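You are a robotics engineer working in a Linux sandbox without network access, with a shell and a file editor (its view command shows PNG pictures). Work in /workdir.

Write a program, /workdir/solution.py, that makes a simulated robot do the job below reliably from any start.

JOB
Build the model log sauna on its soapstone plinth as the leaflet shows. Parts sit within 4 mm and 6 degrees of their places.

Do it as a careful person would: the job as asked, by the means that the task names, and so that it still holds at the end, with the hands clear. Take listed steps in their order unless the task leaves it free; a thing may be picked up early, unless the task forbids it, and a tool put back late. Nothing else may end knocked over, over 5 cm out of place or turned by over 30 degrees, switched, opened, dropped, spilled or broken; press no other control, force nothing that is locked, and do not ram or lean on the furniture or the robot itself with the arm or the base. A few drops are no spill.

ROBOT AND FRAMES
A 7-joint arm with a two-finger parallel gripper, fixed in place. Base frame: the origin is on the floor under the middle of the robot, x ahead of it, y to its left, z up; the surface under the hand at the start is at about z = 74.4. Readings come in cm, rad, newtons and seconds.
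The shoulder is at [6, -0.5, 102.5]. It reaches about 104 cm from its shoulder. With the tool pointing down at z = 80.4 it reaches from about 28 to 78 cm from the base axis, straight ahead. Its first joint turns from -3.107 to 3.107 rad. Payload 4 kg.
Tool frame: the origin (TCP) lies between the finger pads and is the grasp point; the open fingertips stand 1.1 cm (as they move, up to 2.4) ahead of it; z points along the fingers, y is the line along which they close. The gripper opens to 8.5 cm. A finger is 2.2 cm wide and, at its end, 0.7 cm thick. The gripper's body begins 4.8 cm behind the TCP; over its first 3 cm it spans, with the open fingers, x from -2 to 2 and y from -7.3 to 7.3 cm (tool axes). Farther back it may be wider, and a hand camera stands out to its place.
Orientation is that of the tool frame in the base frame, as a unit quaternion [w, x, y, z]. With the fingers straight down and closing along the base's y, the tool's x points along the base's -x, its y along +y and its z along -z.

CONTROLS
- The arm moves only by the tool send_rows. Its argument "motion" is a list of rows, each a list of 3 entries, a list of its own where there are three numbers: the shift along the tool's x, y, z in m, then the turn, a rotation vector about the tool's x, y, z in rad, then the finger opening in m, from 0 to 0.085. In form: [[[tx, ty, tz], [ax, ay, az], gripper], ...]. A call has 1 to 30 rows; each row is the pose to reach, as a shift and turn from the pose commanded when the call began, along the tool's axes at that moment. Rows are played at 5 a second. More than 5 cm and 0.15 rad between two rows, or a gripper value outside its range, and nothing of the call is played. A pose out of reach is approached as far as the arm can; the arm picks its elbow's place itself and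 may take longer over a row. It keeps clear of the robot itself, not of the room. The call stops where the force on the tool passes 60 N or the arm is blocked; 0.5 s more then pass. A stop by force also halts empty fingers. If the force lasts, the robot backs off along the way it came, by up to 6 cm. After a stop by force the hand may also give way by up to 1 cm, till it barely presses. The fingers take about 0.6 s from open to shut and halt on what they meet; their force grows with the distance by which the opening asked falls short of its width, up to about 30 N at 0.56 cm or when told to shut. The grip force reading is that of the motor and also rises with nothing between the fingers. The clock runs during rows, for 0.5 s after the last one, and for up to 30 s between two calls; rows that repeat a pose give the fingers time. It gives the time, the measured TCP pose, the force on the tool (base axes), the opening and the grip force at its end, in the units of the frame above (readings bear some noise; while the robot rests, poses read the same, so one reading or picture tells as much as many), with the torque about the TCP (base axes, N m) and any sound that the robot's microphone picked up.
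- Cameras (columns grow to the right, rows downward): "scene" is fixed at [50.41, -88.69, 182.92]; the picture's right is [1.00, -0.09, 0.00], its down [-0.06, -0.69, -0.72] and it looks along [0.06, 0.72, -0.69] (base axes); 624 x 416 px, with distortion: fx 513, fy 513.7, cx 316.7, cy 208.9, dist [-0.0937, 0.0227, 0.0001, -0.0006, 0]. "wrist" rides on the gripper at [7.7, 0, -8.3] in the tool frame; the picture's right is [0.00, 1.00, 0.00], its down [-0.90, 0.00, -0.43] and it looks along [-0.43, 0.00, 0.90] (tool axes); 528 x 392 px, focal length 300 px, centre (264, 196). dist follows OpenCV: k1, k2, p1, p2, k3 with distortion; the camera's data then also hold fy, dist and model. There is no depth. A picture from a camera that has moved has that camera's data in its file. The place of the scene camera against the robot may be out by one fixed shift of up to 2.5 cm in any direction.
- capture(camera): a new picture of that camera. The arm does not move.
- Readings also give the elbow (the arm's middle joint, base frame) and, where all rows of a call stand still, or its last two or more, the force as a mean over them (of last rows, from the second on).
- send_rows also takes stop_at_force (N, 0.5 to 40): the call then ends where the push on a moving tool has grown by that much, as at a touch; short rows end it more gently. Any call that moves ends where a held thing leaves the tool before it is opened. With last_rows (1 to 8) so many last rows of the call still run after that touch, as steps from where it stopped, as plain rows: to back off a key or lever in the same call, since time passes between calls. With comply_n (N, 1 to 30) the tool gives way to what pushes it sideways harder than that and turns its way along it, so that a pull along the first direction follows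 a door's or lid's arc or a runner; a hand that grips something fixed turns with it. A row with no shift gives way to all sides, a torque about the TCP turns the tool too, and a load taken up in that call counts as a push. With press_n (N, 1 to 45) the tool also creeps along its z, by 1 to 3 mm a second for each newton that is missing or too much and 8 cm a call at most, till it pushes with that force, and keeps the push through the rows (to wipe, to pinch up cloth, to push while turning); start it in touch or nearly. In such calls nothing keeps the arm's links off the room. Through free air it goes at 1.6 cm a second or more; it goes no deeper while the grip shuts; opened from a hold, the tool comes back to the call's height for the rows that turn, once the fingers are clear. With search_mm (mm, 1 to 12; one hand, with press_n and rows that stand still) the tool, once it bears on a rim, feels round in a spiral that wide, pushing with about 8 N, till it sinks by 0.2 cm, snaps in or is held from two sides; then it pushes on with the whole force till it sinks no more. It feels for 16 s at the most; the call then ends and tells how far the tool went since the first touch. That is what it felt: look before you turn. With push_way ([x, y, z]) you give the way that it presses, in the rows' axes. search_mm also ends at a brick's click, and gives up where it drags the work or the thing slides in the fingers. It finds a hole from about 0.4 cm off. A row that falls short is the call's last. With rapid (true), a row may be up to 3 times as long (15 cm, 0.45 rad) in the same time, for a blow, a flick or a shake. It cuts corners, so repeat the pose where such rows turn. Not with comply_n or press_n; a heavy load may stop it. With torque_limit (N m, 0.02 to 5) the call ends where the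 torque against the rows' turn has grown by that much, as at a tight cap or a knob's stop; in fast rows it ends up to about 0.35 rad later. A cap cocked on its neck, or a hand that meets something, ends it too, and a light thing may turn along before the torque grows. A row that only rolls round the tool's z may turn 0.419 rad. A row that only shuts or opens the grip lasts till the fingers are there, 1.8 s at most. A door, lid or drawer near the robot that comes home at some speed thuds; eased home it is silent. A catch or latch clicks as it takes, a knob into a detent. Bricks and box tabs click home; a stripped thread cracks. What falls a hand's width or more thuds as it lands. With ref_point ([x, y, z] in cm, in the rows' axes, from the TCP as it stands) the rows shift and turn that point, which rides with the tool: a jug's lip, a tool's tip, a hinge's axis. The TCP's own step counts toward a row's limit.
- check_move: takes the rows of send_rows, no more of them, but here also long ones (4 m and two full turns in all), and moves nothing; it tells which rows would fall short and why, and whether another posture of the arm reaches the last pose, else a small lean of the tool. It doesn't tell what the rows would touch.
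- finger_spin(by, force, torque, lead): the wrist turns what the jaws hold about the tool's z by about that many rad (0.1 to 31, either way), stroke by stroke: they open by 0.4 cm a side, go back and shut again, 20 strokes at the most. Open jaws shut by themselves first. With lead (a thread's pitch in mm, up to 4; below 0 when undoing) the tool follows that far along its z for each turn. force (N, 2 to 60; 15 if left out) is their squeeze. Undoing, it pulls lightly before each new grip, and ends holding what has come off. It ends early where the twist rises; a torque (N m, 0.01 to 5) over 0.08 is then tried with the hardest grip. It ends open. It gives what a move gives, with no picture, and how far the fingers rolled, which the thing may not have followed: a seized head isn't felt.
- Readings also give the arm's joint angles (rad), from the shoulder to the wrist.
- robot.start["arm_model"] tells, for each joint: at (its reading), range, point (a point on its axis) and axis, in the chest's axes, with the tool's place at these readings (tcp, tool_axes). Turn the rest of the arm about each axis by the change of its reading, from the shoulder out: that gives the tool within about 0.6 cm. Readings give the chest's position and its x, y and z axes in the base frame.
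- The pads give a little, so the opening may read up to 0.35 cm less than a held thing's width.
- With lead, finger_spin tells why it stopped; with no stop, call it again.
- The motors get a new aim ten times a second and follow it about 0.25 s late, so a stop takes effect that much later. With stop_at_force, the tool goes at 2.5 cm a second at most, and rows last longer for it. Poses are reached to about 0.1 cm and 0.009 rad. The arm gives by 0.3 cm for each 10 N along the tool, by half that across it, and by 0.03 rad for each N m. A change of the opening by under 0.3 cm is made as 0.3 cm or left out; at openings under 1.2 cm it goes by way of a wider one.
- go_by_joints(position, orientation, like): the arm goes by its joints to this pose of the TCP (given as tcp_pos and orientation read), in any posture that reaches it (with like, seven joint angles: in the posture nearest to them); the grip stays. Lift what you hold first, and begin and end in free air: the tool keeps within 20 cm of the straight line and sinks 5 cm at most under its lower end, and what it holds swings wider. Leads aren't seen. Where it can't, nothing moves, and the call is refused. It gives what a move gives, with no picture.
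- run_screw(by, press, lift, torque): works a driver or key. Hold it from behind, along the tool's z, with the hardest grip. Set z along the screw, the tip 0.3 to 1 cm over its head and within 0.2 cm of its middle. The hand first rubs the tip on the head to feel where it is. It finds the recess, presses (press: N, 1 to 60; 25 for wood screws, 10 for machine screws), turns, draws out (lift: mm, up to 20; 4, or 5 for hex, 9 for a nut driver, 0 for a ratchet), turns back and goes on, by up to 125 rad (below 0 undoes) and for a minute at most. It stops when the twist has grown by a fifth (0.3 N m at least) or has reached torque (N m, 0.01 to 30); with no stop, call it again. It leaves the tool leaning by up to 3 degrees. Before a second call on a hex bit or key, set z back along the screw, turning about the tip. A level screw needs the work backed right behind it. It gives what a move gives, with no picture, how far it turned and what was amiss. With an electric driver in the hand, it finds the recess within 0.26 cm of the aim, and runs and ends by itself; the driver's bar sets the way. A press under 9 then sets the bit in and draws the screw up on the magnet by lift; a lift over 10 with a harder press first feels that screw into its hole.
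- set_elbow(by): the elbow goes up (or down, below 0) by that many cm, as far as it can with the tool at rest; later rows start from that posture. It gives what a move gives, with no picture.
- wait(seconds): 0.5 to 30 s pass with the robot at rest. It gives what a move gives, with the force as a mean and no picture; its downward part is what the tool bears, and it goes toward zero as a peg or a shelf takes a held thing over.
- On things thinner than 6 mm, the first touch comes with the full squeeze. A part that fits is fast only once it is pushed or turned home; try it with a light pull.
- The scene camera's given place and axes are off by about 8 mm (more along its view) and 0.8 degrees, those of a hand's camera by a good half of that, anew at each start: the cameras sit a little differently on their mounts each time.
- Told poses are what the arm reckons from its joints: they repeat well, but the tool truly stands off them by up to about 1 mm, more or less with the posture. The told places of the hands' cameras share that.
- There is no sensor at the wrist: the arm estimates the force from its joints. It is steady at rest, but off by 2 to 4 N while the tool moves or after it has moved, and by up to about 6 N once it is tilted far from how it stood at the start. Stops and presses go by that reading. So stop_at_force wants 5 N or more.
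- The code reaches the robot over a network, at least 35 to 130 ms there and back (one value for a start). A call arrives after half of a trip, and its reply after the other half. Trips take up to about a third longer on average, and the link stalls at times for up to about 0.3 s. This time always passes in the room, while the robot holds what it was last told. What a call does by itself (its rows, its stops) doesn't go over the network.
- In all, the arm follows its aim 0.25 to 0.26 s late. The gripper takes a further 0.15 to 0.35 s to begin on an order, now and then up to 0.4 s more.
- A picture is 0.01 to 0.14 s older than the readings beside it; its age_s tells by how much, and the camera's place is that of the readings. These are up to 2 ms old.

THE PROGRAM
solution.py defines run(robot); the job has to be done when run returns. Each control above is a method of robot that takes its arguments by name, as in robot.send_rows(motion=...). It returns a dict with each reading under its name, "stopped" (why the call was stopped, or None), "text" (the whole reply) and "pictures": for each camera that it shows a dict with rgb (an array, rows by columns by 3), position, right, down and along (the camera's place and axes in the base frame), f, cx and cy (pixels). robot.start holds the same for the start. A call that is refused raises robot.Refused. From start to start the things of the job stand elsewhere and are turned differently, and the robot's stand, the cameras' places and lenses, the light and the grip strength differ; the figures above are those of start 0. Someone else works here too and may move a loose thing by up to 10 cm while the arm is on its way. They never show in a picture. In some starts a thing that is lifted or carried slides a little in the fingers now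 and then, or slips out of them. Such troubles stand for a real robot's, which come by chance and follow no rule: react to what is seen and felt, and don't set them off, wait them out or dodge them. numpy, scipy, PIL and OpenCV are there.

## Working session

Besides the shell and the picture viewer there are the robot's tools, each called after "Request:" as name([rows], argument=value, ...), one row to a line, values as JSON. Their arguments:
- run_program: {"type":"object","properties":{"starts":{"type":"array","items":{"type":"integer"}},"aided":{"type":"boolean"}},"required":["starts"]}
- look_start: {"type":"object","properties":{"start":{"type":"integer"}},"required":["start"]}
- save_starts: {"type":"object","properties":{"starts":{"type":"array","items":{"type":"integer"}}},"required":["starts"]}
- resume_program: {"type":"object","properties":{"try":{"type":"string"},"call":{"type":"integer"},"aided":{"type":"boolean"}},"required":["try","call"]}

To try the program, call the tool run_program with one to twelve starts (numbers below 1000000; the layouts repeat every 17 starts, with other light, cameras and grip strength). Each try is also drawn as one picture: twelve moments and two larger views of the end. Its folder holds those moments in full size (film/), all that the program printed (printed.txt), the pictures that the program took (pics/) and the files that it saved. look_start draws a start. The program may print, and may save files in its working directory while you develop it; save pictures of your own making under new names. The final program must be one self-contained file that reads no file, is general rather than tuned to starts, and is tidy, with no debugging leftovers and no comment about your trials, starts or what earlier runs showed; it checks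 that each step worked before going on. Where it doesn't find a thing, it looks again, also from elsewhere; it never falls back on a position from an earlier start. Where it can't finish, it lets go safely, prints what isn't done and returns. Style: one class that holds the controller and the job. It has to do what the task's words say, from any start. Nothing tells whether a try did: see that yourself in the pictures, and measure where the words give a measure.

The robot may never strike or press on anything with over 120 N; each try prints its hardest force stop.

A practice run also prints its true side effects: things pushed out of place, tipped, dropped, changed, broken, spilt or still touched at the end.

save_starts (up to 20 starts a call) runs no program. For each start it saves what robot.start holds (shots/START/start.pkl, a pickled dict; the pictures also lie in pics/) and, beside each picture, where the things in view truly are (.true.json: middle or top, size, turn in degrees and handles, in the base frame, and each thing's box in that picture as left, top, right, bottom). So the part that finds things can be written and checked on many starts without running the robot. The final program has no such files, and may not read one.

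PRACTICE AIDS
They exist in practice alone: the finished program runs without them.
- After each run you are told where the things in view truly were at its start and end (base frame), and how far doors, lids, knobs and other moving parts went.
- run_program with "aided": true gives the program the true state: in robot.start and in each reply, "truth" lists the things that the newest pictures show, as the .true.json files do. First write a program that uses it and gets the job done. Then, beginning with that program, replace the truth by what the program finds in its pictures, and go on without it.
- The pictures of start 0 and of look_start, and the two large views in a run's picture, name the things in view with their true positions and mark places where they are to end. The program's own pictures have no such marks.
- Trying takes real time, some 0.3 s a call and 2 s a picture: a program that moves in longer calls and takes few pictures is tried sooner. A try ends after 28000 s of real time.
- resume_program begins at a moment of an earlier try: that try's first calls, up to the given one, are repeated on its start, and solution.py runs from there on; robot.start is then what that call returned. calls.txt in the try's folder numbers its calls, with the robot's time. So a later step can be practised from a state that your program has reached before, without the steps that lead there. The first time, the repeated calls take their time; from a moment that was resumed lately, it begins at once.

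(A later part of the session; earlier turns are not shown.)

```bash
cd /workdir && cat src/c_vision.py src/d_arm.py
```

```text
# ---------------------------------------------------------------- pictures

HIDDEN, MAT, WOOD, RED, DARK, PALE = range(6)
TINTS = {"wood": [WOOD], "dark": [DARK, RED, PALE], "paint": [RED, PALE, DARK], "stone": [WOOD, RED, DARK, PALE]}
FLAT, FREE = (0, 1, 5), (0, 1, 2, 3, 4, 5)      # shifts along and turns about x, y, z that a fit may make
CELL = 0.25                                     # of maps of the table
THREE_SIDES = ((-75, -10, 25), (0, 25, 27), (75, 0, 25))        # close views: side, lean and distance
ALL_SIDES = ((-150, 5, 25), (-85, -25, 25), (-75, 42, 28), (0, 25, 27), (75, 42, 28), (85, -25, 25), (150, 5, 25))


def read_picture(picture, gap):
    rgb = np.float32(picture["rgb"])
    axes = Rotation.from_matrix(np.array([picture["right"], picture["down"], picture["along"]]).T)
    told = pose(picture["position"], axes.as_matrix())
    red, green, blue = cv2.split(np.log(cv2.GaussianBlur(rgb, (0, 0), 0.9) + 8))
    return SimpleNamespace(told=told, camera=told, tool=told @ inv(MOUNT), gap=gap, size=rgb.shape[1::-1],
                           f=picture["f"], centre=np.array([picture["cx"], picture["cy"]]) - 0.5,
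                           soft=cv2.GaussianBlur(16 * np.sqrt(rgb), (0, 0), 0.6), light=green,
                           hues=np.dstack([1.5 * green - red - 0.5 * blue, red - green, red - blue]))


def palette_of(views):
    """Greenness, warmth and yellowness of the mat and of grey things in this light, and the wood's yellowness."""
    hues = np.vstack([v.hues[::3, ::3].reshape(-1, 3) for v in views])
    light = np.hstack([v.light[::3, ::3].ravel() for v in views])
    mat, grey = np.array([0.3, -0.2, 0]), np.zeros(3)
    for _ in range(3):
        greens = (hues[:, 0] > 0.7 * grey[0] + 0.3 * mat[0]) & (hues[:, 1] < grey[1] - 0.03) & (light < 5.1)
        mat = np.median(hues[greens], axis=0) if greens.any() else mat
        greys = (np.abs(hues[:, 0]) < 0.5 * mat[0]) & (np.abs(hues[:, 2]) < 0.25) & (light > 4.6) & (light < 5.5)
        grey = np.median(hues[greys], axis=0) if greys.mean() > 0.02 else grey
    yellows = [[0.7]]
    for view in views:
        classify(view, (mat - grey, grey, 0.7))
        cells = np.argwhere(grown(view.labels == MAT, -2))[:, ::-1]
        if len(cells):
            yellows.append(view.hues[(view.labels == WOOD) & (filled(view.size, [cells]) > 0), 2] - grey[2])
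    return mat - grey, grey, np.clip(np.median(np.hstack(yellows)), 0.45, 1.1)


def classify(view, palette):
    mat, grey, timber = palette
    green, warm, yellow = cv2.split(view.hues - np.float32(grey))
    mat_like = (green > 0.5 * mat[0]) & (warm < mat[1] / 2 + 0.1)
    level = np.median(view.light[mat_like] if mat_like.any() else view.light)
    mat_like &= view.light < min(level + 0.9, 5.35)
    wood = yellow > timber * np.maximum(0.3, 0.62 - 0.5 * (view.light - level))
    labels = np.select([mat_like, green < -0.3, wood, view.light < level + 0.12], [MAT, RED, WOOD, DARK], PALE)
    view.fingers = silhouette(view, hand_shape(round(view.gap, 1)).pieces[:8], view.tool, 3)
    view.labels = np.where(view.fingers, HIDDEN, labels).astype(np.uint8)
    view.matness = cv2.GaussianBlur(np.float32(mat_like), (0, 0), 1.0)


def pixels(view, points):
    seen = apply(inv(view.camera), points)
    return seen[..., :2] / np.maximum(seen[..., 2:], 0.5) * view.f + view.centre


def framed(view, at, margin=4):
    return ((at > margin) & (at < np.array(view.size) - 1 - margin)).all(-1)


def pick(image, at):
    column, row = np.moveaxis(np.rint(at).astype(int), -1, 0)
    return image[row.clip(0, image.shape[0] - 1), column.clip(0, image.shape[1] - 1)]


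def grown(mask, by):
    disc = cv2.getStructuringElement(cv2.MORPH_ELLIPSE, (2 * abs(by) + 1,) * 2)
    return (cv2.dilate if by > 0 else cv2.erode)(np.uint8(mask), disc) > 0


def filled(size, polygons):
    mask = np.zeros(size[::-1], np.uint8)
    for corners in polygons:
        cv2.fillConvexPoly(mask, cv2.convexHull(np.int32(np.rint(corners * 8))), 1, shift=3)
    return mask


def silhouette(view, pieces, T, grow=0):
    return grown(filled(view.size, [pixels(view, apply(T, v)) for v in pieces]), grow)


def in_sight(view, points, things):
    """Which points show in a view, hidden neither by the fingers nor by these things."""
    at = pixels(view, points)
    shows = framed(view, at) & ~pick(view.fingers, at)
    for thing in things:
        back = inv(thing.pose)
        eye, local = apply(back, view.camera[:3, 3]), apply(back, points)
        behind = shows & (ray_entries(thing.shape.bounds, eye, local)[:, 0] < 1)
        shows[behind] = ray_entries(thing.shape.core, eye, local[behind]).min(1) >= 0.999
    return shows


def visible_edges(thing, view, others):
    """The edge samples of a thing that show in a view; the last column is 1 or -1 on its outline."""
    edges = thing.shape.edges
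    edges = edges[in_sight(view, apply(thing.pose, edges[:, :3]), [thing] + [t for t in others if t is not thing])]
    at, across = edge_pixels(thing, view, edges)
    own = silhouette(view, thing.shape.pieces, thing.pose)
    return np.c_[edges, 1.0 * pick(own, at - 1.6 * across) - pick(own, at + 1.6 * across)]


def edge_pixels(thing, view, edges):
    at = pixels(view, apply(thing.pose, edges[:, :3]))
    along = pixels(view, apply(thing.pose, edges[:, :3] + 0.05 * edges[:, 3:6])) - at
    return at, along[:, ::-1] * (1, -1) / (np.linalg.norm(along, axis=1, keepdims=True) + 1e-9)


def find_edges(view, at, across, reach, outward=None):
    """Offsets (pixels) and weights of the nearest colour edges, or, with outward, of the rims of the mat."""
    steps = np.arange(-reach - 1, reach + 1.01, 0.5)
    along = across[:, None, None, ::-1] * (1, -1) * np.array([-1.3, 0, 1.3])[:, None]
    grid = np.float32(at[:, None, None] + across[:, None, None] * steps[:, None, None] + along).reshape(len(at), -1, 2)
    image = view.soft if outward is None else view.matness
    profile = cv2.remap(image, grid, None, cv2.INTER_CUBIC, borderMode=cv2.BORDER_REPLICATE)
    profile = profile.reshape(len(at), len(steps), 3, -1).mean(2)
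    change = profile[:, 2:] - profile[:, :-2]
    slope = np.linalg.norm(change, axis=2) if outward is None else 60 * change[..., 0] * outward[:, None]
    before, here, after, steps = slope[:, :-2], slope[:, 1:-1], slope[:, 2:], steps[2:-2]
    merit = np.where((here >= before) & (here > after), here.clip(0, 25) * np.exp(-(steps / reach) ** 2), 0)
    best = np.arange(len(at)), merit.argmax(1)
    bend = np.minimum(before[best] - 2 * here[best] + after[best], -1e-6)
    weight = ((here[best] - 3) / 12).clip(0, 1) * (merit[best] > 0)
    return np.where(weight > 0, steps[best[1]] + 0.25 * (before[best] - after[best]) / bend, 0), weight


def fit(thing, views, others=(), free=FLAT, outline=(), edges=(3, 2, 2), axes=np.eye(3), mount=False):
    """Moves a thing till its model lies on the pictures: first its outline, then all its edges.

    outline and edges list how far (pixels) each round searches. With mount, the camera's seat on the hand
    is fitted too. Returns the share of the model's edges that the pictures bear out.
    """
    support, shown = 0.0, None
    for reach, rough in [(r, True) for r in outline] + [(r, False) for r in edges]:
        if shown is None:
            shown = [visible_edges(thing, view, others) for view in views]
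        frame = pose(apply(thing.pose, thing.shape.middle), axes)
        rows = []
        for view, samples in zip(views, shown):
            samples = samples[samples[:, -1] != 0] if rough else samples
            if len(samples) > 3:
                at, across = edge_pixels(thing, view, samples)
                offset, weight = find_edges(view, at, across, reach, samples[:, -1] if rough else None)
                seen = apply(inv(view.camera) @ thing.pose, samples[:, :3])
                pull = np.c_[across, -(across * seen[:, :2]).sum(1) / seen[:, 2]] * view.f / seen[:, 2:]
                back = inv(frame) @ view.camera
                local = pull @ back[:3, :3].T
                moves = np.c_[local, np.cross(apply(back, seen), local)][:, free]
                rows.append(np.c_[offset, weight, np.abs(samples[:, 3]) > 0.7, moves, -np.c_[pull, np.cross(seen, pull)] * mount])
        if not rows:
            return 0.0
        rows = np.vstack(rows)
        offset, weight, lengthwise, J = rows[:, 0], rows[:, 1], rows[:, 2] > 0, rows[:, 3:]
        damping = np.diag(np.where(np.r_[free, FREE] < 3, 10, 300))
        miss = offset
        for scale in np.geomspace(0.6 * reach, 0.8 if rough else 0.35, 8):
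            trust = weight / (1 + (miss / scale) ** 2)
            step = np.linalg.solve(J.T @ (J * trust[:, None]) + damping, J.T @ (trust * offset))
            miss = offset - J @ step
        twist = np.eye(6)[:, free] @ step[:-6]
        thing.pose = frame @ pose(twist[:3], twist[3:]) @ inv(frame) @ thing.pose
        for view in views:
            view.camera = view.camera @ pose(step[-6:-3], step[-3:])
        borne_out = (np.abs(miss) < (1.5 if rough else 0.75)) * np.minimum(4 * weight, 1)
        say = 1 / np.where(lengthwise, lengthwise.sum(), (~lengthwise).sum()).clip(15)
        support = borne_out @ say / (say.sum() + 0.05)
        if np.abs(J @ step).max() > 1.5:
            shown = None
    return support


def edge_field(view):
    """The edges of a picture as vectors at twice their normals' angle; faint and strong ones count nearly alike."""
    dx, dy = (cv2.Sobel(view.soft, -1, *order, scale=0.125) for order in ((1, 0), (0, 1)))
    field = np.dstack([(dx * dx - dy * dy).sum(2), 2 * (dx * dy).sum(2)])
    return field / (cv2.dilate(np.linalg.norm(field, axis=2), np.ones((5, 5)))[..., None] + 20)


def landmarks(thing, view, others):
    """Points on a thing (in its own frame) at which a view shows an edge, and the edge field there."""
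    field = edge_field(view)
    row, column = np.nonzero(silhouette(view, thing.shape.pieces, thing.pose, 1) & (np.linalg.norm(field, axis=2) > 0.4))
    crosswise = field[row, column, 0] < 0.25
    chosen = np.hstack([np.flatnonzero(group)[::1 + group.sum() // most] for group, most in ((crosswise, 400), (~crosswise, 80))])
    row, column = row[chosen], column[chosen]
    camera = inv(thing.pose) @ view.camera
    eye, rays = camera[:3, 3], np.c_[(np.c_[column, row] - view.centre) / view.f, np.ones(len(row))] @ camera[:3, :3].T
    depth = ray_entries(thing.shape.planes - np.float32([0, 0, 0, 0.05]), eye, eye + rays).min(1).clip(0, 100)
    points = eye + rays * depth[:, None]
    keep = (depth < 100) & in_sight(view, apply(thing.pose, points), others)
    return points[keep], field[row, column][keep]


def model_marks(thing, view, others):
    """Like landmarks, for the edges of a thing's model that run across the picture."""
    edges = visible_edges(thing, view, others)
    x, y = edge_pixels(thing, view, edges)[1].T
    return edges[abs(y) > 0.5, :3], np.c_[x * x - y * y, 2 * x * y][abs(y) > 0.5]


def likeness(points, marks, view, field, poses):
    """For each pose of a thing, how well a view's edge field repeats its landmarks (1: fully)."""
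    if not len(points):
        return np.zeros(len(poses))
    seen = np.float32(inv(view.camera) @ poses)[:, :3] @ np.float32(np.c_[points, np.ones(len(points))].T)
    at = np.float32(seen[:, :2] / np.maximum(seen[:, 2:], 0.5) * view.f + view.centre[:, None])
    found = cv2.remap(field, at[:, 0], at[:, 1], cv2.INTER_CUBIC)
    return found.reshape(len(poses), -1) @ marks.ravel() / (marks ** 2).sum()


def joined(things):
    """Things that stand together as one thing, in the frame of the first."""
    back = inv(things[0].pose)
    pieces = [apply(back @ t.pose, v) for t in things for v in t.shape.pieces]
    edges = [np.c_[apply(back @ t.pose, t.shape.edges[:, :3]), t.shape.edges[:, 3:6] @ (back @ t.pose)[:3, :3].T] for t in things]
    return thing_of(things[0].kind, things[0].pose, SimpleNamespace(**{**vars(things[0].shape), "pieces": pieces, "edges": np.vstack(edges)}))


def coverage(thing, views):
    """How much (square cm) of a thing's silhouettes falls on each colour class."""
    areas = np.zeros(6)
    for view in views:
        counts = np.bincount(view.labels[silhouette(view, thing.shape.pieces, thing.pose, -1)], minlength=6)
        areas += counts * (np.linalg.norm(thing.pose[:3, 3] - view.camera[:3, 3]) / view.f) ** 2
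    areas[HIDDEN] = 1e-6
    return areas


def colours_match(thing, areas, least=0.5):
    """Whether hardly any of a thing's silhouette falls on the mat, and at least that share on its own colours."""
    return areas[MAT] < 0.1 * areas.sum() and areas[TINTS[thing.shape.colour]].sum() >= least * areas.sum()


def best_views(views, point, count):
    """The views that show a point nearest and most squarely, and from different sides."""
    def cost(view):
        at, way = pixels(view, point), view.camera[:3, 3] - point
        off = np.linalg.norm(at - view.centre + (0, 40)) / view.f
        alike = sum(np.exp(-3 * np.linalg.norm(unit(way) - unit(v.camera[:3, 3] - point))) for v in chosen)
        return np.linalg.norm(way) * (1 + off ** 2) + 40 * pick(view.fingers, at) + 50 * alike

    chosen, left = [], [v for v in views if framed(v, pixels(v, point))]
    while left and len(chosen) < count:
        chosen.append(left.pop(int(np.argmin([cost(v) for v in left]))))
    return chosen


def table_votes(views, corner, size, height, screens=()):
    """For each cell of a level map, how many views see each colour class through it and past the screens."""
    votes = np.zeros((6, *size[::-1]), np.float32)
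    for view in views:
        lens = np.array([[view.f, 0, view.centre[0]], [0, view.f, view.centre[1]], [0, 0, 1]])
        H = lens @ inv(view.camera)[:3] @ np.array([[CELL, 0, corner[0]], [0, CELL, corner[1]], [0, 0, height], [0, 0, 1]])
        labels = view.labels.copy()
        for thing in screens:
            labels[silhouette(view, thing.shape.pieces, thing.pose, 4) & (labels != MAT)] = HIDDEN
        labels = cv2.warpPerspective(labels, H, size, flags=cv2.INTER_NEAREST | cv2.WARP_INVERSE_MAP)
        depth = H[2, 0] * np.arange(size[0]) + H[2, 1] * np.arange(size[1])[:, None] + H[2, 2]
        votes += labels * ((depth > 5) & (depth < 70)) == np.arange(6)[:, None, None]
    votes[HIDDEN] = 0
    return votes


def placement(blob, corner, shape, rest):
    """The level pose at which the footprint of a shape, resting so, best matches a patch of the map."""
    def match(angle):
        T = spin("z", angle) @ rest
        inside = filled((2 * half + 1,) * 2, [apply(T, shape.corners)[:, :2] / CELL + half])
        score = cv2.filter2D(patch, -1, np.float32(1.6 * inside - 0.6 * grown(inside, 3)) / inside.sum(),
                             borderType=cv2.BORDER_CONSTANT)
        _, best, _, at = cv2.minMaxLoc(score)
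        return best, angle, pose((*(corner + CELL * np.array(at)), 0)) @ T

    patch = np.float32(blob)
    half = int(np.linalg.norm(apply(rest, shape.corners)[:, :2], axis=1).max() / CELL) + 4
    angle = max(map(match, range(0, 180, 6)))[1]
    score, _, T = max(map(match, angle + np.arange(-3, 3.1, 1.5)))
    return score, T


def footprint(shape, T):
    return cv2.convexHull(np.float32(apply(T, shape.corners)[:, :2]))[:, 0]


def misfit(shape, A, B):
    """Distance (cm) and angle (degrees) between two poses of a shape, its symmetries allowed for."""
    middle = pose(shape.middle)
    return min((apart(A @ S @ middle, B @ middle) for S in shape.same), key=lambda gap: gap[1])


def headings(thing, step):
    """Copies of a thing, turned about its middle in steps of so many degrees; none looks like another."""
    middle, copies = pose(apply(thing.pose, thing.shape.middle)), []
    for turn in range(0, 360, step):
        T = middle @ spin("z", turn) @ inv(middle) @ thing.pose
        if all(misfit(thing.shape, T, other.pose)[1] > 1 for other in copies):
            copies.append(thing_of(thing.kind, T))
    return copies


# ---------------------------------------------------------------- controller and job

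class SaunaBuilder:
    """Finds the kit with the hand's camera and builds the sauna, part by part."""

    def __init__(self, robot):
        self.robot = robot
        self.note(robot.start)
        self.aim = self.tool                # the pose last commanded
        model = robot.start["arm_model"]
        joints = np.array(model["point"] + [model["tcp"]]) + robot.start["chest position"]
        self.shoulder = np.r_[joints[0, :2], joints[1, 2]]
        self.upper_arm, self.forearm, self.hand_length = np.linalg.norm(np.diff(joints[1::2], axis=0), axis=1)
        self.span = self.upper_arm + self.forearm - 1.1
        self.limits = np.array(model["range"])
        self.grip = min(self.gap, 8.5)      # the opening last asked for
        self.mount_error = np.eye(4)        # of the hand's camera, found by survey()
        self.table = 74.4                   # nominal until survey() has measured it
        self.palette = None
        self.mat = None                     # outline of the green mat
        self.plinth = None
        self.loose = []                     # what is known to lie on the mat
        self.built = []                     # what sits on the plinth
        self.held = None                    # the part in the fingers
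        self.grasp = None                   # how it was gripped
        self.hold = None                    # its pose in the tool frame
        self.marks = None                   # its landmarks, as it looked when it was gripped
        self.house_moved = False

    # ------------------------------------------------------------ arm

    def note(self, reply):
        w, x, y, z = reply["orientation"]
        self.tool = pose(reply["tcp_pos"], Rotation.from_quat([x, y, z, w]).as_matrix())
        self.gap = reply["finger_gap"]
        self.reply = reply

    def wrist(self, T):
        return T[:3, 3] - T[:3, 2] * self.hand_length - self.shoulder

    def joints_for(self, T, margin=0.2):
        """The elbow-up posture for a tool pose, or None where the arm can't take it with ease."""
        w, a, b = self.wrist(T), self.upper_arm, self.forearm
        d = np.linalg.norm(w)
        if not 30 < d <= self.span + 0.3 * (margin < 0.2):
            return None
        base = np.arctan2(w[1], w[0])
        elbow = np.arccos((d * d - a * a - b * b) / (2 * a * b))
        lift = np.arccos(w[2] / d) - np.arctan2(b * np.sin(elbow), a + b * np.cos(elbow))
        R = inv(pose(turn=(0, 0, base)) @ pose(turn=(0, lift + elbow, 0))) @ T
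        q = np.array([base, lift, 0, elbow, -np.arctan2(R[1, 2], R[0, 2]), np.arccos(np.clip(R[2, 2], -1, 1)),
                      np.arctan2(R[2, 1], R[2, 0])])
        easy = q[1] > margin - 0.1 and q[5] > margin and abs(q[4]) < 2.2 - margin
        return q if easy and np.all((q > self.limits[:, 0] + margin) & (q < self.limits[:, 1] - margin)) else None

    def drawn_in(self, T, radius=np.inf):
        """T, shifted level toward the shoulder till the wrist is within reach and within that radius."""
        w = self.wrist(T)
        out = np.hypot(w[0], w[1])
        excess = max(0, out - min(radius, np.sqrt((self.span - 0.05) ** 2 - w[2] ** 2)))
        return pose((*(-w[:2] * excess / out), 0)) @ T

    def bearing(self, point):
        return np.degrees(np.arctan2(*(np.asarray(point)[:2] - self.shoulder[:2])[::-1]))

    @staticmethod
    def line(A, B, step=3.0):
        length, angle = apart(A, B)
        count = int(max(length / step, angle / 8.3)) + 1
        return [between(A, B, (i + 1) / count) for i in range(count)]

    def swing(self, A, B):
        """Poses from A to B round the robot's axis, the hand rolling the way that its last joint allows."""
        def parameters(T):
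            w = self.wrist(T)
            base = np.arctan2(w[1], w[0])
            R = pose(turn=(0, 0, -base)) @ T
            tilt = np.cross((0, 0, -1), R[:3, 2])
            tilt *= np.arccos(np.clip(-R[2, 2], -1, 1)) / max(np.linalg.norm(tilt), 1e-9)
            return np.array([base, np.hypot(w[0], w[1]), T[2, 3], *tilt[:2], heading(pose(turn=-tilt) @ R)])

        def tool(base, out, z, tilt_x, tilt_y, roll):
            T = pose(turn=(0, 0, base)) @ pose((out, 0, 0), (tilt_x, tilt_y, 0)) @ spin("z", roll) @ spin("x", 180)
            T[:3, 3] = *(self.shoulder + T[:3, 3] + T[:3, 2] * self.hand_length)[:2], z
            return self.drawn_in(T)

        a, b = parameters(A), parameters(B)
        rough = [tool(*v) for v in np.linspace(a, b, 9)]
        length, angle = 8 * np.max([apart(p, q) for p, q in zip(rough, rough[1:])], axis=0)
        time = np.linspace(0, 1, int(max(length / 3.2, angle / 5.8)) + 3)[1:-1]
        return [tool(*(a + (b - a) * s)) for s in time - 0.06 * np.sin(2 * np.pi * time)] + [B]

    def play(self, path, **options):
        """Sends the tool through these poses. False where it is stopped on the way or falls short."""
        while path:
            path = self.line(self.aim, path[0], 4.8) + path[1:]
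            back, poses, path = inv(self.aim), path[:30], path[30:]
            rows = [[(T[:3, 3] / 100).tolist(), rotvec(T).tolist(), self.grip / 100] for T in (back @ T for T in poses)]
            self.note(self.robot.send_rows(motion=rows, **options))
            short, askew = apart(self.tool, poses[-1])
            if self.reply["stopped"] or short > 0.5 or askew > 2 or "ound" in self.reply["text"]: self.trace("  play", "%.2f %.1f" % (short, askew), self.reply["text"][:400].replace("\n", " | "))  #D
            self.aim = self.tool if self.reply["stopped"] or short > 0.6 or askew > 2.5 else poses[-1]
            if self.reply["stopped"] or short > 1.5 or askew > 5:
                return False
        return True

    def move(self, T, step=3.0, **options):
        return self.play(self.line(self.aim, T, step), **options)

    def settle(self, T):
        """Goes gently to T and rests there; a miss that stays is taken out of the commanded pose."""
        for more in (True, True, False):
            if not self.play(self.line(self.aim, T, 0.5) + [T] * 3, stop_at_force=TOUCH):
                return False
            short, askew = apart(self.tool, T)
            if not more or short < 0.065 and askew < 0.4:
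                return True
            self.aim = between(self.aim, self.tool, 0.7)

    def rise(self, by):
        T = self.drawn_in(raised(self.aim, by))
        self.play(self.line(self.aim, T, 1.5) + [T])

        self.grip = float(np.clip(opening, 0, 8.5))
        self.play([self.aim] * 2)

    def things(self):
        return self.loose + self.built + ([self.plinth] if self.plinth else [])

    def room(self, shape, T, cap, without=None):
        """Free room between a solid at T and the things on the table, told up to cap."""
        corners = apply(T, shape.corners)
        room = cap
        for thing in self.things():
            other = apply(thing.pose, thing.shape.corners)
            if thing is not without and (other.min(0) - cap < corners.max(0)).all() \
                    and (other.max(0) + cap > corners.min(0)).all():
                room = min(room, room_between(shape, T, thing.shape, thing.pose, cap))
        return room

    def headroom(self, shape, T):
        return apply(T, shape.corners)[:, 2].min() - self.table

    def is_clear(self, T, margin):
        """Whether the forearm, the hand and what it holds keep that margin from everything."""
        wrist = self.wrist(T)
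        forearm = pose(self.shoulder + wrist, Rotation.align_vectors([-wrist], [[1, 0, 0]])[0].as_matrix())
        solids = [(hand_shape(round(max(self.gap, self.grip), 1)), T, margin), (FOREARM, forearm, margin)]
        solids += [(self.held.shape, T @ self.hold, margin + 0.7)] if self.held else []
        return all(min(self.headroom(shape, at), self.room(shape, at, least)) >= least for shape, at, least in solids)

    def travel(self, T):
        """Takes the hand to T, over whatever stands on the way."""
        path = [self.aim] + self.swing(self.aim, T)
        needed = [P[2, 3] + next((up for up in range(36) if self.is_clear(self.drawn_in(raised(P, up)), 1.8)), 36)
                  for P in path]
        index = np.arange(len(path))
        heights = (needed - 2.5 * (np.abs(index[:, None] - index) - 1).clip(0)).max(1)
        stops = [self.drawn_in(raised(P, z - P[2, 3])) for P, z in zip(path, heights)]
        stops = [self.aim, stops[0], *stops, stops[-1], T, T, T]
        return self.play([P for A, B in zip(stops, stops[1:]) for P in self.line(A, B, 4.8)])

    def stand_by(self):
        """Takes the hand high over the table and, going by the joints, puts the elbow on top."""
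        self.rise(max(0, self.table + 36 - self.aim[2, 3]))
        T = pose((*self.shoulder[:2], self.table + 36)) @ spin("z", self.bearing(self.aim[:3, 3])) @ pose((45, 0, 0)) @ spin("x", 180)
        x, y, z, w = Rotation.from_matrix(T[:3, :3]).as_quat().tolist()
        self.note(self.robot.go_by_joints(position=T[:3, 3].tolist(), orientation=[w, x, y, z],
                                          like=self.joints_for(T, 0.05).tolist()))
        self.aim = self.tool

    @staticmethod
    def aimed(target, side, lean, way):
        """Tool pose whose camera, on that side (degrees) of the hand, faces the target from so far."""
        T = spin("z", side) @ spin("x", 180) @ spin("y", lean)
        T[:3, 3] = np.asarray(target) - apply(T @ MOUNT, (0, 0, way))
        return T
```

```bash
cd /workdir && cat src/e_see.py
```

```text
    # ------------------------------------------------------------ seeing

    def prepare(self, views):
        for view in views:
            view.camera = view.told @ self.mount_error
            classify(view, self.palette)
        return views

    def look(self):
        view = read_picture(self.robot.capture(camera="wrist")["pictures"]["wrist"], self.gap)
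        self.snapshot(view)  #D
        return self.prepare([view])[0]

    def look_at(self, point, side=0, lean=25, way=45):
        """A view of a point; side turns the camera from the outer side of the hand. None if there is no room."""
        for more in (0, 6, -6, 12, -12, 20, -20, 30, -30):
            T = self.aimed(point, self.bearing(point) + side, lean + more, way)
            if self.joints_for(T) is not None and self.is_clear(T, 2) and self.travel(T):
                return self.look()
        return None

    def outline_mat(self, views):
        corner, size = self.shoulder[:2] - 120, (int(240 / CELL),) * 2
        votes = table_votes(views, corner, size, self.table)
        patches, count = ndimage.label(grown(grown(votes[MAT] > 0.5 * votes.sum(0), -3), 3))
        if not count:
            return None
        sizes = np.bincount(patches.ravel())[1:]
        cells = np.argwhere(np.isin(patches, 1 + np.flatnonzero(sizes > 0.05 * sizes.max())))
        return cv2.convexHull(np.float32(corner + CELL * cells[:, ::-1]))[:, 0]

    def detect(self, views, kinds, known=(), rough=False):
        """What lies on the mat besides the known things. What is none of these kinds comes back as a lump."""
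        corner = self.mat.min(0)
        size = tuple(int(n) for n in (self.mat.max(0) - corner) / CELL)
        open_cells = grown(filled(size, [(self.mat - corner) / CELL]), -3)
        found, fresh, votes = [], list(known), None
        while True:
            if votes is None or any(t.shape.high[2] > 4 for t in fresh):
                votes = table_votes(views, corner, size, self.table + 0.9, [*known, *found])
            open_cells &= ~grown(filled(size, [(footprint(t.shape, t.pose) - corner) / CELL for t in fresh]), 2)
            taken = open_cells & (votes[MAT] < 0.2 * votes.sum(0))
            patches, count = ndimage.label(grown(grown(taken, -2), 2))
            sizes = np.bincount(patches.ravel())[1:] * CELL ** 2
            if not count or sizes.max() < 2.5:
                return found
            window = ndimage.find_objects(patches)[sizes.argmax()]
            blob = patches[window] == sizes.argmax() + 1
            origin = corner + CELL * np.array([window[1].start, window[0].start])
            colours = votes[:, window[0], window[1]][:, blob].sum(1)
            thing = self.explain(blob, origin, colours / colours.sum(), views, kinds, [*known, *found], rough)
            fresh = [thing] if thing else []
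            if not thing:
                open_cells[window] &= ~blob
                thing = self.lump(origin + CELL * np.argwhere(blob)[:, ::-1])
            found.append(thing)

    def lump(self, cells):
        centre, sides, angle = cv2.minAreaRect(np.float32(cells))
        height = np.clip(1.3 * min(sides), 2.5, 29 if max(sides) > 30 else 8)
        shape = solid([box(sides[0] / 2 + 0.1, sides[1] / 2 + 0.1, (0, height))])
        return thing_of("lump", pose((*centre, self.table)) @ spin("z", angle), shape)

    def explain(self, blob, origin, colours, views, kinds, others, rough):
        """The part that accounts best for a patch of the map, or None."""
        others = [t for t in others if t.kind != "lump"]
        guesses = []
        for kind in kinds:
            shape = SHAPES[kind]
            for rest in shape.rests[:1 if shape.colour == "stone" else None]:
                area = cv2.contourArea(footprint(shape, rest))
                if blob.sum() * CELL ** 2 * colours[TINTS[shape.colour]].sum() > 0.35 * area:
                    score, T = placement(blob, origin, shape, rest)
                    if score > 0.3:
                        guesses.append((score * area, kind, raised(T, self.table)))
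        best, most, largest = None, 0, 0
        for area, kind, T in sorted(guesses, key=lambda guess: -guess[0]):
            if area < 0.5 * largest:
                break
            shape = SHAPES[kind]
            near = best_views(views, apply(T, shape.middle), 3)
            sides = cv2.minAreaRect(footprint(shape, T))[1]
            for thing in headings(thing_of(kind, T), 90 if min(sides) > 0.7 * max(sides) else 180) if near else []:
                guess = thing.pose
                if rough:
                    support = fit(thing, near[:1], (), (0, 1, 2, 5), (12, 8, 4), (4, 3, 2))
                else:
                    support = fit(thing, near, others, FLAT, (10, 6, 3), (2, 2))
                areas = coverage(thing, near[:1] if rough else near)
                merit = (areas[TINTS[shape.colour]].sum() - 4 * areas[MAT]) / len(near) * support ** 2
                merit *= 1.15 if T[2, 2] > 0.99 else 1
                thing.support, thing.wrong = support, areas[MAT] / areas.sum()  #D
                if getattr(self, "verbose", 0): self.trace("guess", kind, T[:2, 3].round(), np.round(T[2, :3]), round(heading(thing.pose)), "%.2f %.3f %.1f" % (support, thing.wrong, merit), areas.round())  #D
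                if support > 0.4 and colours_match(thing, areas) and merit > most and apart(thing.pose, guess)[0] < 4 \
                        and all(room_between(shape, thing.pose, t.shape, t.pose, 0) > -0.4 for t in others):
                    best, most, largest = thing, merit, max(largest, area)
        return best

    def sweep(self):
        """Views from above of as much of the mat as the hand can get over."""
        spots = [(*(self.shoulder + apply(spin("z", angle), (radius, 0, 0)))[:2], self.table)
                 for radius, step in ((36, 34), (58, 22), (80, 17)) for angle in np.arange(-7, 8) * step if abs(angle) < 125]
        self.grip = 8.5
        views = [self.look()]
        while True:
            if not self.plinth:
                self.mat = self.outline_mat(views)
            if self.mat is None:
                wanted = [spot for spot in spots if abs(self.bearing(spot)) < 70]
            else:
                beyond = 3 if len(views) > 3 else 20
                wanted = [spot for spot in spots if cv2.pointPolygonTest(self.mat, spot[:2], True) > -beyond]
            if not wanted:
                return views
            spot = min(wanted, key=lambda at: np.linalg.norm(at[:2] - views[-1].camera[:2, 3]))
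            spots.remove(spot)
            views += filter(None, [self.look_at(spot)])

    def solve_mount(self, plinth, views):
        """Fits the plinth and the camera's seat on the hand together. Whether the pictures bear both out."""
        if fit(plinth, self.prepare(views), (), (0, 1, 2, 5), (20, 14, 10, 6, 4), (4, 3, 3, 2, 2, 2), mount=True) < 0.5:
            return False
        self.plinth, self.table = plinth, plinth.pose[2, 3]
        self.mount_error = inv(views[0].told) @ views[0].camera
        return True

    def look_round(self, point, ways=THREE_SIDES):
        return list(filter(None, [self.look_at(point, *way) for way in ways]))

    def survey(self):
        """Finds the plinth, calibrates the camera on it and lists the loose things. False without a plinth."""
        views = self.sweep()
        self.palette = palette_of(views)
        found = self.detect(self.prepare(views), ["plinth"], rough=True) if self.mat is not None else []
        for plinth in [t for t in found if t.kind == "plinth"]:
            far = best_views(views, plinth.pose[:3, 3], 8)
            if self.solve_mount(plinth, far):
                self.loose = self.detect(self.prepare(views), ["leaflet", "roof"], [plinth], rough=True)
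                close = self.look_round(apply(plinth.pose, (0, 0, FLOOR)), ALL_SIDES)
                if self.solve_mount(plinth, close + far):
                    self.trace("survey", len(views), len(close), self.plinth.pose[:3, 3])  #D
                    self.mat = self.outline_mat(self.prepare(views))
                    self.take_stock(self.prepare(views + close))
                    return True
        self.trace("NOTE no plinth")  #D
        return False

    def confirm(self, thing, views):
        """Whether a loose thing is about where it was thought to be, either way round; its pose is brought up to date."""
        others = [t for t in self.things() if t is not thing and t.kind != "lump"]
        trial, support = None, -1
        for guess in headings(thing, 180):
            found = fit(guess, views, others, FLAT, (8, 4), (3, 2, 2))
            if found > support + 0.03:
                trial, support = guess, found
        off = misfit(thing.shape, trial.pose, thing.pose)[0]
        self.trace("  confirm", thing.kind, "%.2f" % support, "%.2f %.1f" % misfit(thing.shape, trial.pose, thing.pose), coverage(trial, views).round())  #D
        if support < 0.42 or not colours_match(trial, coverage(trial, views), 0.25) or off > 0.6:
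            return False
        thing.pose = trial.pose
        return True

    def take_stock(self, views=None):
        """Lists what lies on the mat, with closer looks at whatever doesn't agree with the kit."""
        views = views or self.sweep()
        due = Counter(kind for _, kind, _ in leaflet_steps()[len(self.built):]) + Counter(["leaflet"])
        for sides in ((-50, 50), (0, 140), ()):
            self.loose = self.detect(views, list(due), [self.plinth, *self.built])
            seen = Counter(t.kind for t in self.loose)
            self.trace("stock", len(views), "miss", dict(due - seen), "extra", dict(seen - due), [(t.kind, t.pose[:3, 3], t.pose[2, :3]) for t in self.loose if t.kind == "lump" or not upright(t)])  #D
            doubtful = [t for t in self.loose if t.kind in seen - due and due - seen or not upright(t)]
            if not doubtful:
                return
            for thing, side in itertools.product(doubtful[:7], sides):
                views += filter(None, [self.look_at(apply(thing.pose, thing.shape.middle), side, 5, 27)])

    def house_stands(self, view):
        """False where a view shows that the plinth, with what is built on it, is no longer where it was."""
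        house, others = joined([self.plinth, *self.built]), self.things() + [self.held]
        if len(visible_edges(house, view, others)) < 150:
            return True
        in_place = colours_match(house, coverage(house, [view]), 0)
        support = fit(house, [view], others, FLAT, edges=(6, 3, 2))
        self.trace("  house %.2f %.2f" % (support, apart(house.pose, self.plinth.pose)[0]), in_place)  #D
        return in_place and support > 0.18 and (support < 0.4 or apart(house.pose, self.plinth.pose)[0] < 0.3)

    def find_house(self):
        """Brings the place of the plinth, with what is built on it, up to date."""
        if not self.built:
            self.survey()
            return
        views = self.sweep()
        self.loose = self.detect(views, ["plinth", "leaflet", "roof"], rough=True)
        for T in [self.plinth.pose] + [t.pose for t in self.loose if t.kind == "plinth"]:
            members = [thing_of(t.kind, T @ inv(self.plinth.pose) @ t.pose) for t in (self.plinth, *self.built)]
            house = joined(members)
            if fit(house, self.look_round(apply(T, (0, 0, 4))), members, (0, 1, 2, 5), (10, 5), (4, 3, 2)) > 0.45:
                for thing, member in zip((self.plinth, *self.built), members):
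                    thing.pose = house.pose @ inv(T) @ member.pose
                break
        self.take_stock(views)

    def match_hold(self, view, marks, shifts, drops, swings):
        """Moves the hold by the slide that best explains a view; small slides are preferred. Tells the likeness."""
        part, y = view.tool @ self.hold, view.tool[:3, 1]
        down = unit(y * y[2] - (0, 0, 1))
        pivot = pose(apply(view.tool @ self.grasp.hold, self.grasp.point), np.c_[np.cross(y, down), y, down])
        amounts, changes = slides(shifts, drops, swings)
        poses = pivot @ changes @ inv(pivot) @ part
        scores = likeness(*marks, view, edge_field(view), poses)
        best = np.argmax(scores - np.abs(amounts) @ (0.25, 0.05, 0.008) - 0.025 * amounts.any(1))
        self.hold = inv(view.tool) @ poses[best]
        return scores[best]

    def check_grip(self, view):
        """Finds where the part lies between the pads that have just closed. False if it isn't there."""
        part = thing_of(self.grasp.part.kind, view.tool @ self.hold)
        others = [t for t in self.things() if t is not self.grasp.part and t.kind != "lump"]
        score = self.match_hold(view, model_marks(part, view, others), np.arange(-35, 36) / 50, [0], [0])
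        part.pose = view.tool @ self.hold
        self.marks = landmarks(part, view, others)
        areas = coverage(part, [view])
        support = fit(part, [view], others, FLAT)
        self.trace("  gripped %.2f %.2f %.2f" % (score, support, areas[MAT] / areas.sum()), apply(self.hold @ inv(self.grasp.hold), (0, 0, 1.4)) - (0, 0, 1.4))  #D
        return score > 0.2 and support > 0.3 and colours_match(part, areas, 0)

    def check_hold(self, view):
        """Follows the held part where it has slid or swung in the fingers. False if it can't be made out."""
        before = self.hold  #D
        shows = in_sight(view, apply(view.tool @ self.hold, self.marks[0]), self.things())
        marks = [column[shows] for column in self.marks]
        self.match_hold(view, marks, [0], np.arange(-10, 37) * 0.06, np.arange(-60, 61) / 2)
        score = self.match_hold(view, marks, np.arange(-3, 4) * 0.03, np.arange(-4, 5) / 50, np.arange(-4, 5) / 5)
        self.held.pose = view.tool @ self.hold
        self.trace("  hold %.2f" % score, (apply(self.hold @ inv(before), (0, 0, 1.4)) - (0, 0, 1.4))[[0, 2]], "%.1f" % np.degrees(rotvec(self.hold @ inv(before)))[1])  #D
        if apart(self.hold, before)[0] > 0.08 or apart(self.hold, before)[1] > 0.9: self.trace("SLID")  #D
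        return score > 0.22
```

```bash
cd /workdir && cat src/f_plan.py src/g_job.py src/z_run.py devtail.py
```

```text
    # ------------------------------------------------------------ planning

    def grasps(self, part):
        """Ways of gripping a part that the arm can reach, the plainest first.

        The hand leans about its closing axis. For a far part it may also come askew or tilted,
        so that the closing pads turn the part to themselves.
        """
        tilts = (0, -12, 12, -24, 24, -36, 36) if part.kind == "gable" else (0, -12, 12)
        skews = (0, -15, 15, -30, 30, -45, 45) if part.shape.colour == "wood" else (0, -12, 12)
        ways = itertools.product(pinches(part.kind), (1, -1), range(-55, 56, 5), skews, tilts if upright(part) else [0])
        ways = [(way[0][0] + abs(way[2]) / 20 + abs(way[3]) / 10 + abs(way[4]) / 6 + 2 * any(way[3:]), way) for way in ways]
        for cost, ((_, point, axis, width, bite), side, lean, skew, tilt) in sorted(ways, key=lambda way: way[0]):
            y = side * part.pose[:3, axis]
            if abs(y[2]) > 0.75:
                continue
            z = unit(y * y[2] - (0, 0, 1))
            square = pose(apply(part.pose, point), np.c_[np.cross(y, z), y, z])
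            pads = square @ spin("z", skew) @ spin("x", tilt)
            T = pads @ spin("y", lean) @ pose((0, 0, bite - fingertip(width)))
            if self.joints_for(T) is None:
                continue
            slant = np.radians(max(abs(skew), abs(tilt)))
            least = (width + 3.6 * np.sin(slant)) / np.cos(slant)
            low = min(self.headroom(hand_shape(round(gap, 1)), T) for gap in (width, least + 1))
            T = pose(pads[:3, 2] * max(0, 0.3 - low) / pads[2, 2]) @ T
            turned = pads @ inv(square) @ part.pose
            if low > 0.1 - bite and room_between(hand_shape(round(width + 0.2, 1)), T, part.shape, turned, 0.1) > 0.03:
                yield SimpleNamespace(part=part, point=point, cost=cost, tool=T, way_in=pads[:3, 2], width=width,
                                      least=least, hold=inv(T) @ turned, turned=turned)

    def tightness(self, grasp):
        """Chooses the opening for a grasp and tells what its lack of room costs."""
        options = []
        for spare, cost in ((1.6, 0), (0.9, 0.3)):
            gap = round(min(grasp.least + spare, 8.5), 1)
            room = min(self.room(hand_shape(gap), pose(-back * grasp.way_in) @ grasp.tool, 0.6, grasp.part)
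                       for back in (0, 2.5))
            options.append((cost + 3 * (0.6 - room) + 20 * max(0, 0.1 - room), gap))
        cost, grasp.opening = min(options)
        if apart(grasp.turned, grasp.part.pose)[1] > 1:
            swept = [between(grasp.part.pose, grasp.turned, share) for share in (0.3, 0.65, 1)]
            cost += 10 * (0.5 - min(self.room(grasp.part.shape, T, 0.5, grasp.part) for T in swept))
        return cost

    def hand_room(self, grasp, T):
        """The room that the hand has at T, shut and opened to let go; below 0 it has none or can't get there."""
        if self.joints_for(T, 0.05) is None:
            return -1
        hands = [hand_shape(round(grasp.width + spare, 1)) for spare in (0, RELEASE)]
        return min(min(self.room(hand, T, 0.5, grasp.part), self.headroom(hand, T) + 0.2) for hand in hands)

    def seating(self, grasp, hold, goal):
        """The cost and the part's pose for the best way to set it, held so, on goal."""
        best = np.inf, None
        for same in grasp.part.shape.same:
            T = goal @ same @ inv(hold)
            joints = self.joints_for(T) if T[2, 2] < -0.5 else None
            if joints is not None and self.joints_for(raised(T, 7)) is not None:
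                room = self.hand_room(grasp, T)
                cost = 6 * (0.5 - room) + 0.1 * abs(joints[6])
                if room > 0.05 and cost < best[0]:
                    best = cost, goal @ same
        return best

    def landings(self, grasp, hold):
        """The resting poses in which a part, held so, can be set on the mat, with their costs; best first."""
        kind, shape, found = grasp.part.kind, grasp.part.shape, []
        hand = hand_shape(round(grasp.width + RELEASE, 1))
        for rest, same in itertools.product(shape.rests, shape.same):
            T = rest @ same @ inv(hold)
            if T[2, 2] < -0.5 and apply(T, hand.corners)[:, 2].min() > -0.1:
                found.append((8 * turns_to_go(kind, rest) + 5 * (1 + T[2, 2]) ** 2, rest @ same))
        return sorted(found, key=lambda landing: landing[0])

    def choose(self, parts, goal):
        """The best grasp on any of these parts for getting it to goal, or None."""
        best, least = None, 45
        for part in parts:
            floor = 0 if upright(part) else 5 + 8 * max(0, turns_to_go(part.kind, part.pose) - 1)
            for grasp in self.grasps(part):
                if grasp.cost + floor >= least:
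                    break
                cost = grasp.cost
                if not upright(part):
                    cost += 5 + min([20] + [cost for cost, _ in self.landings(grasp, grasp.hold)])
                if cost < least:
                    cost += self.tightness(grasp)
                if cost < least and upright(part):
                    cost += min(self.seating(grasp, grasp.hold, goal)[0], 5)
                if cost < least:
                    best, least = grasp, cost
        if best: self.trace("choose", best.part.kind, best.part.pose[:3, 3], "cost %.2f %.2f" % (best.cost, least), best.opening, best.hold[:3, 3], best.tool[:3, 2])  #D
        return best

    def free_spot(self):
        """A pose on a clear, near part of the mat in which the held part can be set, as upright as may be."""
        shape, now = self.held.shape, self.aim @ self.hold
        for _, rest in self.landings(self.grasp, self.hold):
            spots = []
            for radius, angle, turn in itertools.product(range(38, 72, 4), range(-72, 73, 4), range(0, 360, 30)):
                about = spin("z", self.bearing(now[:3, 3]) + angle)
                at = (self.shoulder + apply(about, (radius, 0, 0)))[:2]
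                if cv2.pointPolygonTest(self.mat, at.tolist(), True) > 2:
                    T = pose((*at, self.table)) @ about @ spin("z", turn) @ rest
                    spots.append((np.linalg.norm(at - now[:2, 3]) + apart(T, now)[1] / 8 + abs(radius - 54) / 2, T))
            spots.sort(key=lambda spot: spot[0])
            for margin, (_, T) in itertools.product((4, 2, 1), spots):
                if all(cv2.pointPolygonTest(self.mat, p.tolist(), True) > margin for p in footprint(shape, T)) \
                        and self.room(shape, T, margin) >= margin:
                    cost, spot = self.seating(self.grasp, self.hold, T)
                    if cost < 2.9:
                        return spot
        return self.grasp.turned

    # ------------------------------------------------------------ handling

    def holding(self):
        if self.held and self.gap < self.grasp.width - 0.75:
            self.trace("LOST", self.held.kind, self.tool[:3, 3], self.gap)  #D
            self.held.pose = self.tool @ self.hold
            self.held = None
        return self.held is not None

    def take(self, grasp):
        """Looks at a part from close by, grips it and lifts it. False where it isn't found at its place."""
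        part, before = grasp.part, grasp.part.pose
        self.grasp, self.grip = grasp, grasp.opening
        top = apply(part.pose, part.shape.corners)[:, 2].max() - grasp.tool[2, 3]
        over = self.drawn_in(raised(pose(-4 * grasp.tool[:3, 2]) @ grasp.tool, 9 if part.kind == "roof" else max(5, top + 2)))
        if not self.travel(over) or not self.confirm(part, [self.look()]):
            self.take_stock()
            return False
        if apart(part.pose, before)[1] > 90:
            self.trace("NOTE other way round")  #D
            return False
        T = part.pose @ inv(before) @ grasp.tool
        above = self.drawn_in(pose(-3.7 * grasp.way_in) @ T)
        if self.move(above, 2.0) and self.play(self.line(above, T, 1.0) + [T], stop_at_force=TOUCH):
            self.set_grip(grasp.width - 1.2)
            self.trace("  gap", self.gap, self.reply["grip_force"], (inv(T) @ self.tool)[:3, 3], np.array(self.reply["joint angles"]))  #D
            view = self.look()
            lag = inv(view.tool) @ T        # the pads have centred the part and squared it to themselves
            self.hold = pose(lag[:3, 3] * (1, 0, 1), rotvec(lag) * (0, 1, 0)) @ grasp.hold
            if abs(self.gap - grasp.width) < 0.45 and self.check_grip(view):
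                self.loose.remove(part)
                self.held = part
                self.rise(4.5)
                return True
            self.trace("MOVED")  #D
            self.set_grip(grasp.opening)
        self.move(above, 1.5)
        self.move(over)
        self.take_stock()
        return False

    def hover(self, target):
        """Brings the held part over target; tells the height at which it is just clear of what is there."""
        shape = self.held.shape
        entry = next(up for up in np.arange(0.6, 99, 0.15) if self.room(shape, raised(target, up), 0.3) >= 0.3)
        self.travel(self.drawn_in(raised(target @ inv(self.hold), entry + 2.4)))
        return entry

    def lower(self, goal, height):
        """Brings the held part to that height over goal and lowers it till it is there or touches."""
        T = raised(goal, -0.03) @ inv(self.hold)
        free = self.settle(raised(T, height)) and self.play(self.line(self.aim, T, 0.4) + [T], stop_at_force=TOUCH)
        self.trace("  down", free, self.tool[:3, 3] - T[:3, 3], "%.2f" % apart(T, self.tool)[1], self.reply["wrist_force"])  #D

    def insert(self, target):
        """Sets the held part on the house. Where it catches, it is lifted a little and tried just beside."""
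        part, caught = self.held, []
        entry = height = self.hover(target)
        nudge = np.zeros(3)
        for attempt in range(15):
            view = self.look() if self.holding() else None
            if not view or not self.check_hold(view):
                return False
            if not self.house_stands(view):
                self.house_moved = True
                return False
            if attempt:
                off = apply(part.pose, part.shape.corners) - apply(target, part.shape.corners)
                high = np.abs(off[:, 2]).max()
                self.trace("  seat %.2f" % high, off.mean(0) @ target[:3, :3], nudge)  #D
                if high < 0.36:
                    return True
                if high > entry + 1 and height > entry + 1:
                    return False
                caught.append(off.mean(0) @ target[:3, :3] * (1, 1, 0))
                height = high + 0.3
                nudge = next((n for n in nudges(caught) if self.room(part.shape, raised(target @ pose(n), height), 0.1) > 0), nudge)
            if self.hand_room(self.grasp, target @ inv(self.hold)) < -0.1:
                self.trace("NOTE no room")  #D
                return False
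            self.lower(target @ pose(nudge), height)
        return False

    def let_go(self, spare):
        """Opens the fingers by that much and draws them off the part along their pads."""
        self.set_grip(self.grasp.width + spare)
        self.held.pose = self.tool @ self.hold
        top = apply(self.held.pose, self.held.shape.corners)[:, 2].max() - self.aim[2, 3]
        self.held = None
        self.move(raised(self.aim, top + 3), 1.0)
        self.rise(6)

    def sits(self, part, target):
        """Whether the part just let go of is seen at its place; its pose is brought up to date."""
        part.pose = target
        middle, views = apply(target, part.shape.middle), [self.look()]
        self.loose.append(part)
        if part.shape.colour != "wood":
            side = (heading(self.aim) - self.bearing(middle)) % 180 - 90
            views += filter(None, [self.look_at(middle, side, 0, 25)])
        for free, reach in ((FLAT, 0.2), (FREE, 0.3)):
            if free is FREE:
                self.trace("NOTE second look")  #D
                views += self.look_round(middle)
            trial = thing_of(part.kind, target)
            support = fit(trial, views, [t for t in self.things() if t is not part], free, edges=(5, 3, 2, 2))
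            off, askew = misfit(part.shape, trial.pose, target)
            self.trace("  placed", part.kind, "%.2f %.2f %.1f" % (support, off, askew))  #D
            if support > 0.48 and off < reach and askew < 4:
                part.pose = trial.pose
                return True
        self.loose.remove(part)
        return False

    def park(self):
        """Sets the held part on the mat. Whether it is then seen to lie there."""
        part = self.held
        self.rise(next(up for up in range(1, 99) if self.room(part.shape, raised(self.aim @ self.hold, up), 1) >= 1))
        if not self.holding():
            return False
        spot = self.free_spot()
        self.trace("  park", spot[:3, 3], spot[2, :3])  #D
        height = self.hover(spot)
        for _ in range(3):
            if not self.holding():
                return False
            self.check_hold(self.look())
            if np.abs(apply(part.pose, part.shape.corners) - apply(spot, part.shape.corners))[:, 2].max() < 0.25:
                break
            self.lower(spot, height)
        if not self.holding():
            return False
        wide = hand_shape(round(min(self.grasp.width + 2, 8.5), 1))
        self.let_go(2 if self.room(wide, self.aim, 0.3) >= 0.3 else RELEASE)
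        return self.sits(part, spot)

    def find_again(self, part):
        self.take_stock()

    def add(self, kind, seat):
        """One go at putting a part of this kind on its seat."""
        self.trace("  q", np.array(self.reply["joint angles"]))  #D
        if abs(self.reply["joint angles"][2]) > 1.1:
            self.trace("NOTE posture")  #D
            self.stand_by()
        target = self.built[-1].pose @ pose((0, 0, SOCKET_FLOOR)) if kind == "chimney" else self.plinth.pose @ seat
        grasp = self.choose([t for t in self.loose if t.kind == kind], target)
        if not grasp:
            self.take_stock()
        if not grasp or not self.take(grasp):
            return False
        part, self.house_moved = grasp.part, False
        goal = self.seating(grasp, self.hold, target)[1] if grasp.cost < 2 and upright(part) else None
        if goal is not None and self.holding() and self.insert(goal):
            self.let_go(RELEASE)
            if self.sits(part, goal):
                part.pose = part.pose if kind == "roof" else goal
                self.loose.remove(part)
                self.built.append(part)
                return True
        parked = self.holding() and self.park()
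        if self.house_moved:
            self.trace("NOTE house moved")  #D
            self.find_house()
        if not parked:
            self.find_again(part)
        return False

    def build(self):
        self.palette = palette_of([read_picture(self.robot.start["pictures"]["wrist"], self.gap)])
        self.stand_by()
        if not any(self.survey() for _ in range(3)):
            print("Not done: the plinth wasn't found, so nothing is built.")
            return
        for step, kind, seat in leaflet_steps():
            if not any(self.add(kind, seat) for _ in range(12)):
                print(f"Not done: the {kind} of step {step} and all that follows it.")
                break
        self.rise(10)


def run(robot):
    SaunaBuilder(robot).build()


# ---- development only
import pickle, time, traceback
np.set_printoptions(precision=2, suppress=True, linewidth=250)
class Counted:
    def __init__(s, r): s.r = r; s.n = 0; s.start = r.start; s.Refused = r.Refused; s.truth = {}
    def __getattr__(s, name):
        def call(**k):
            s.n += 1; out = getattr(s.r, name)(**k)
            if out.get('truth') and name == 'capture': s.truth[s.n] = out['truth']
            return out
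        return call
_log = None; _snaps = {}; _states = {}
def _trace(self, *a): print("%4d" % self.robot.n, *a, file=_log, flush=True)
def _pack(t): return t and (t.kind, t.pose.copy(), t.shape.pieces if t.kind == 'lump' else None)
def _snapshot(self, view):
    _snaps[self.robot.n] = dict(gap=self.gap, grip=self.grip, mount_error=self.mount_error, palette=self.palette, table=self.table, mat=self.mat,
        plinth=_pack(self.plinth), loose=[_pack(t) for t in self.loose], built=[_pack(t) for t in self.built], held=_pack(self.held),
        hold=getattr(self, 'hold', None), width=self.grasp and self.grasp.width, told=view.told)
SaunaBuilder.trace = _trace; SaunaBuilder.snapshot = _snapshot
def restore(b, st):
    un = lambda p: p and thing_of(p[0], p[1], p[2] and solid(p[2]))
    for k in ('grip', 'mount_error', 'palette', 'table', 'mat', 'hold', 'width'): setattr(b, k, st[k])
    b.plinth = un(st['plinth']); b.held = un(st['held']); b.loose = [un(p) for p in st['loose']]; b.built = [un(p) for p in st['built']]
def run(robot):
    global _log
    _log = open('trace.txt', 'w'); t0 = time.time(); c0 = time.process_time()
    b = SaunaBuilder(Counted(robot))
    try:
        if 'EXPERIMENT' in globals(): EXPERIMENT(b)
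        else: b.build()
    except Exception:
        b.trace(traceback.format_exc()); print(traceback.format_exc()[-400:])
    pickle.dump((_snaps, b.robot.truth), open('snaps.pkl', 'wb'))
    print('built', len(b.built), 'calls', b.robot.n, 'real %.0f cpu %.0f' % (time.time() - t0, time.process_time() - c0), 'lost', open('trace.txt').read().count('LOST'))
```

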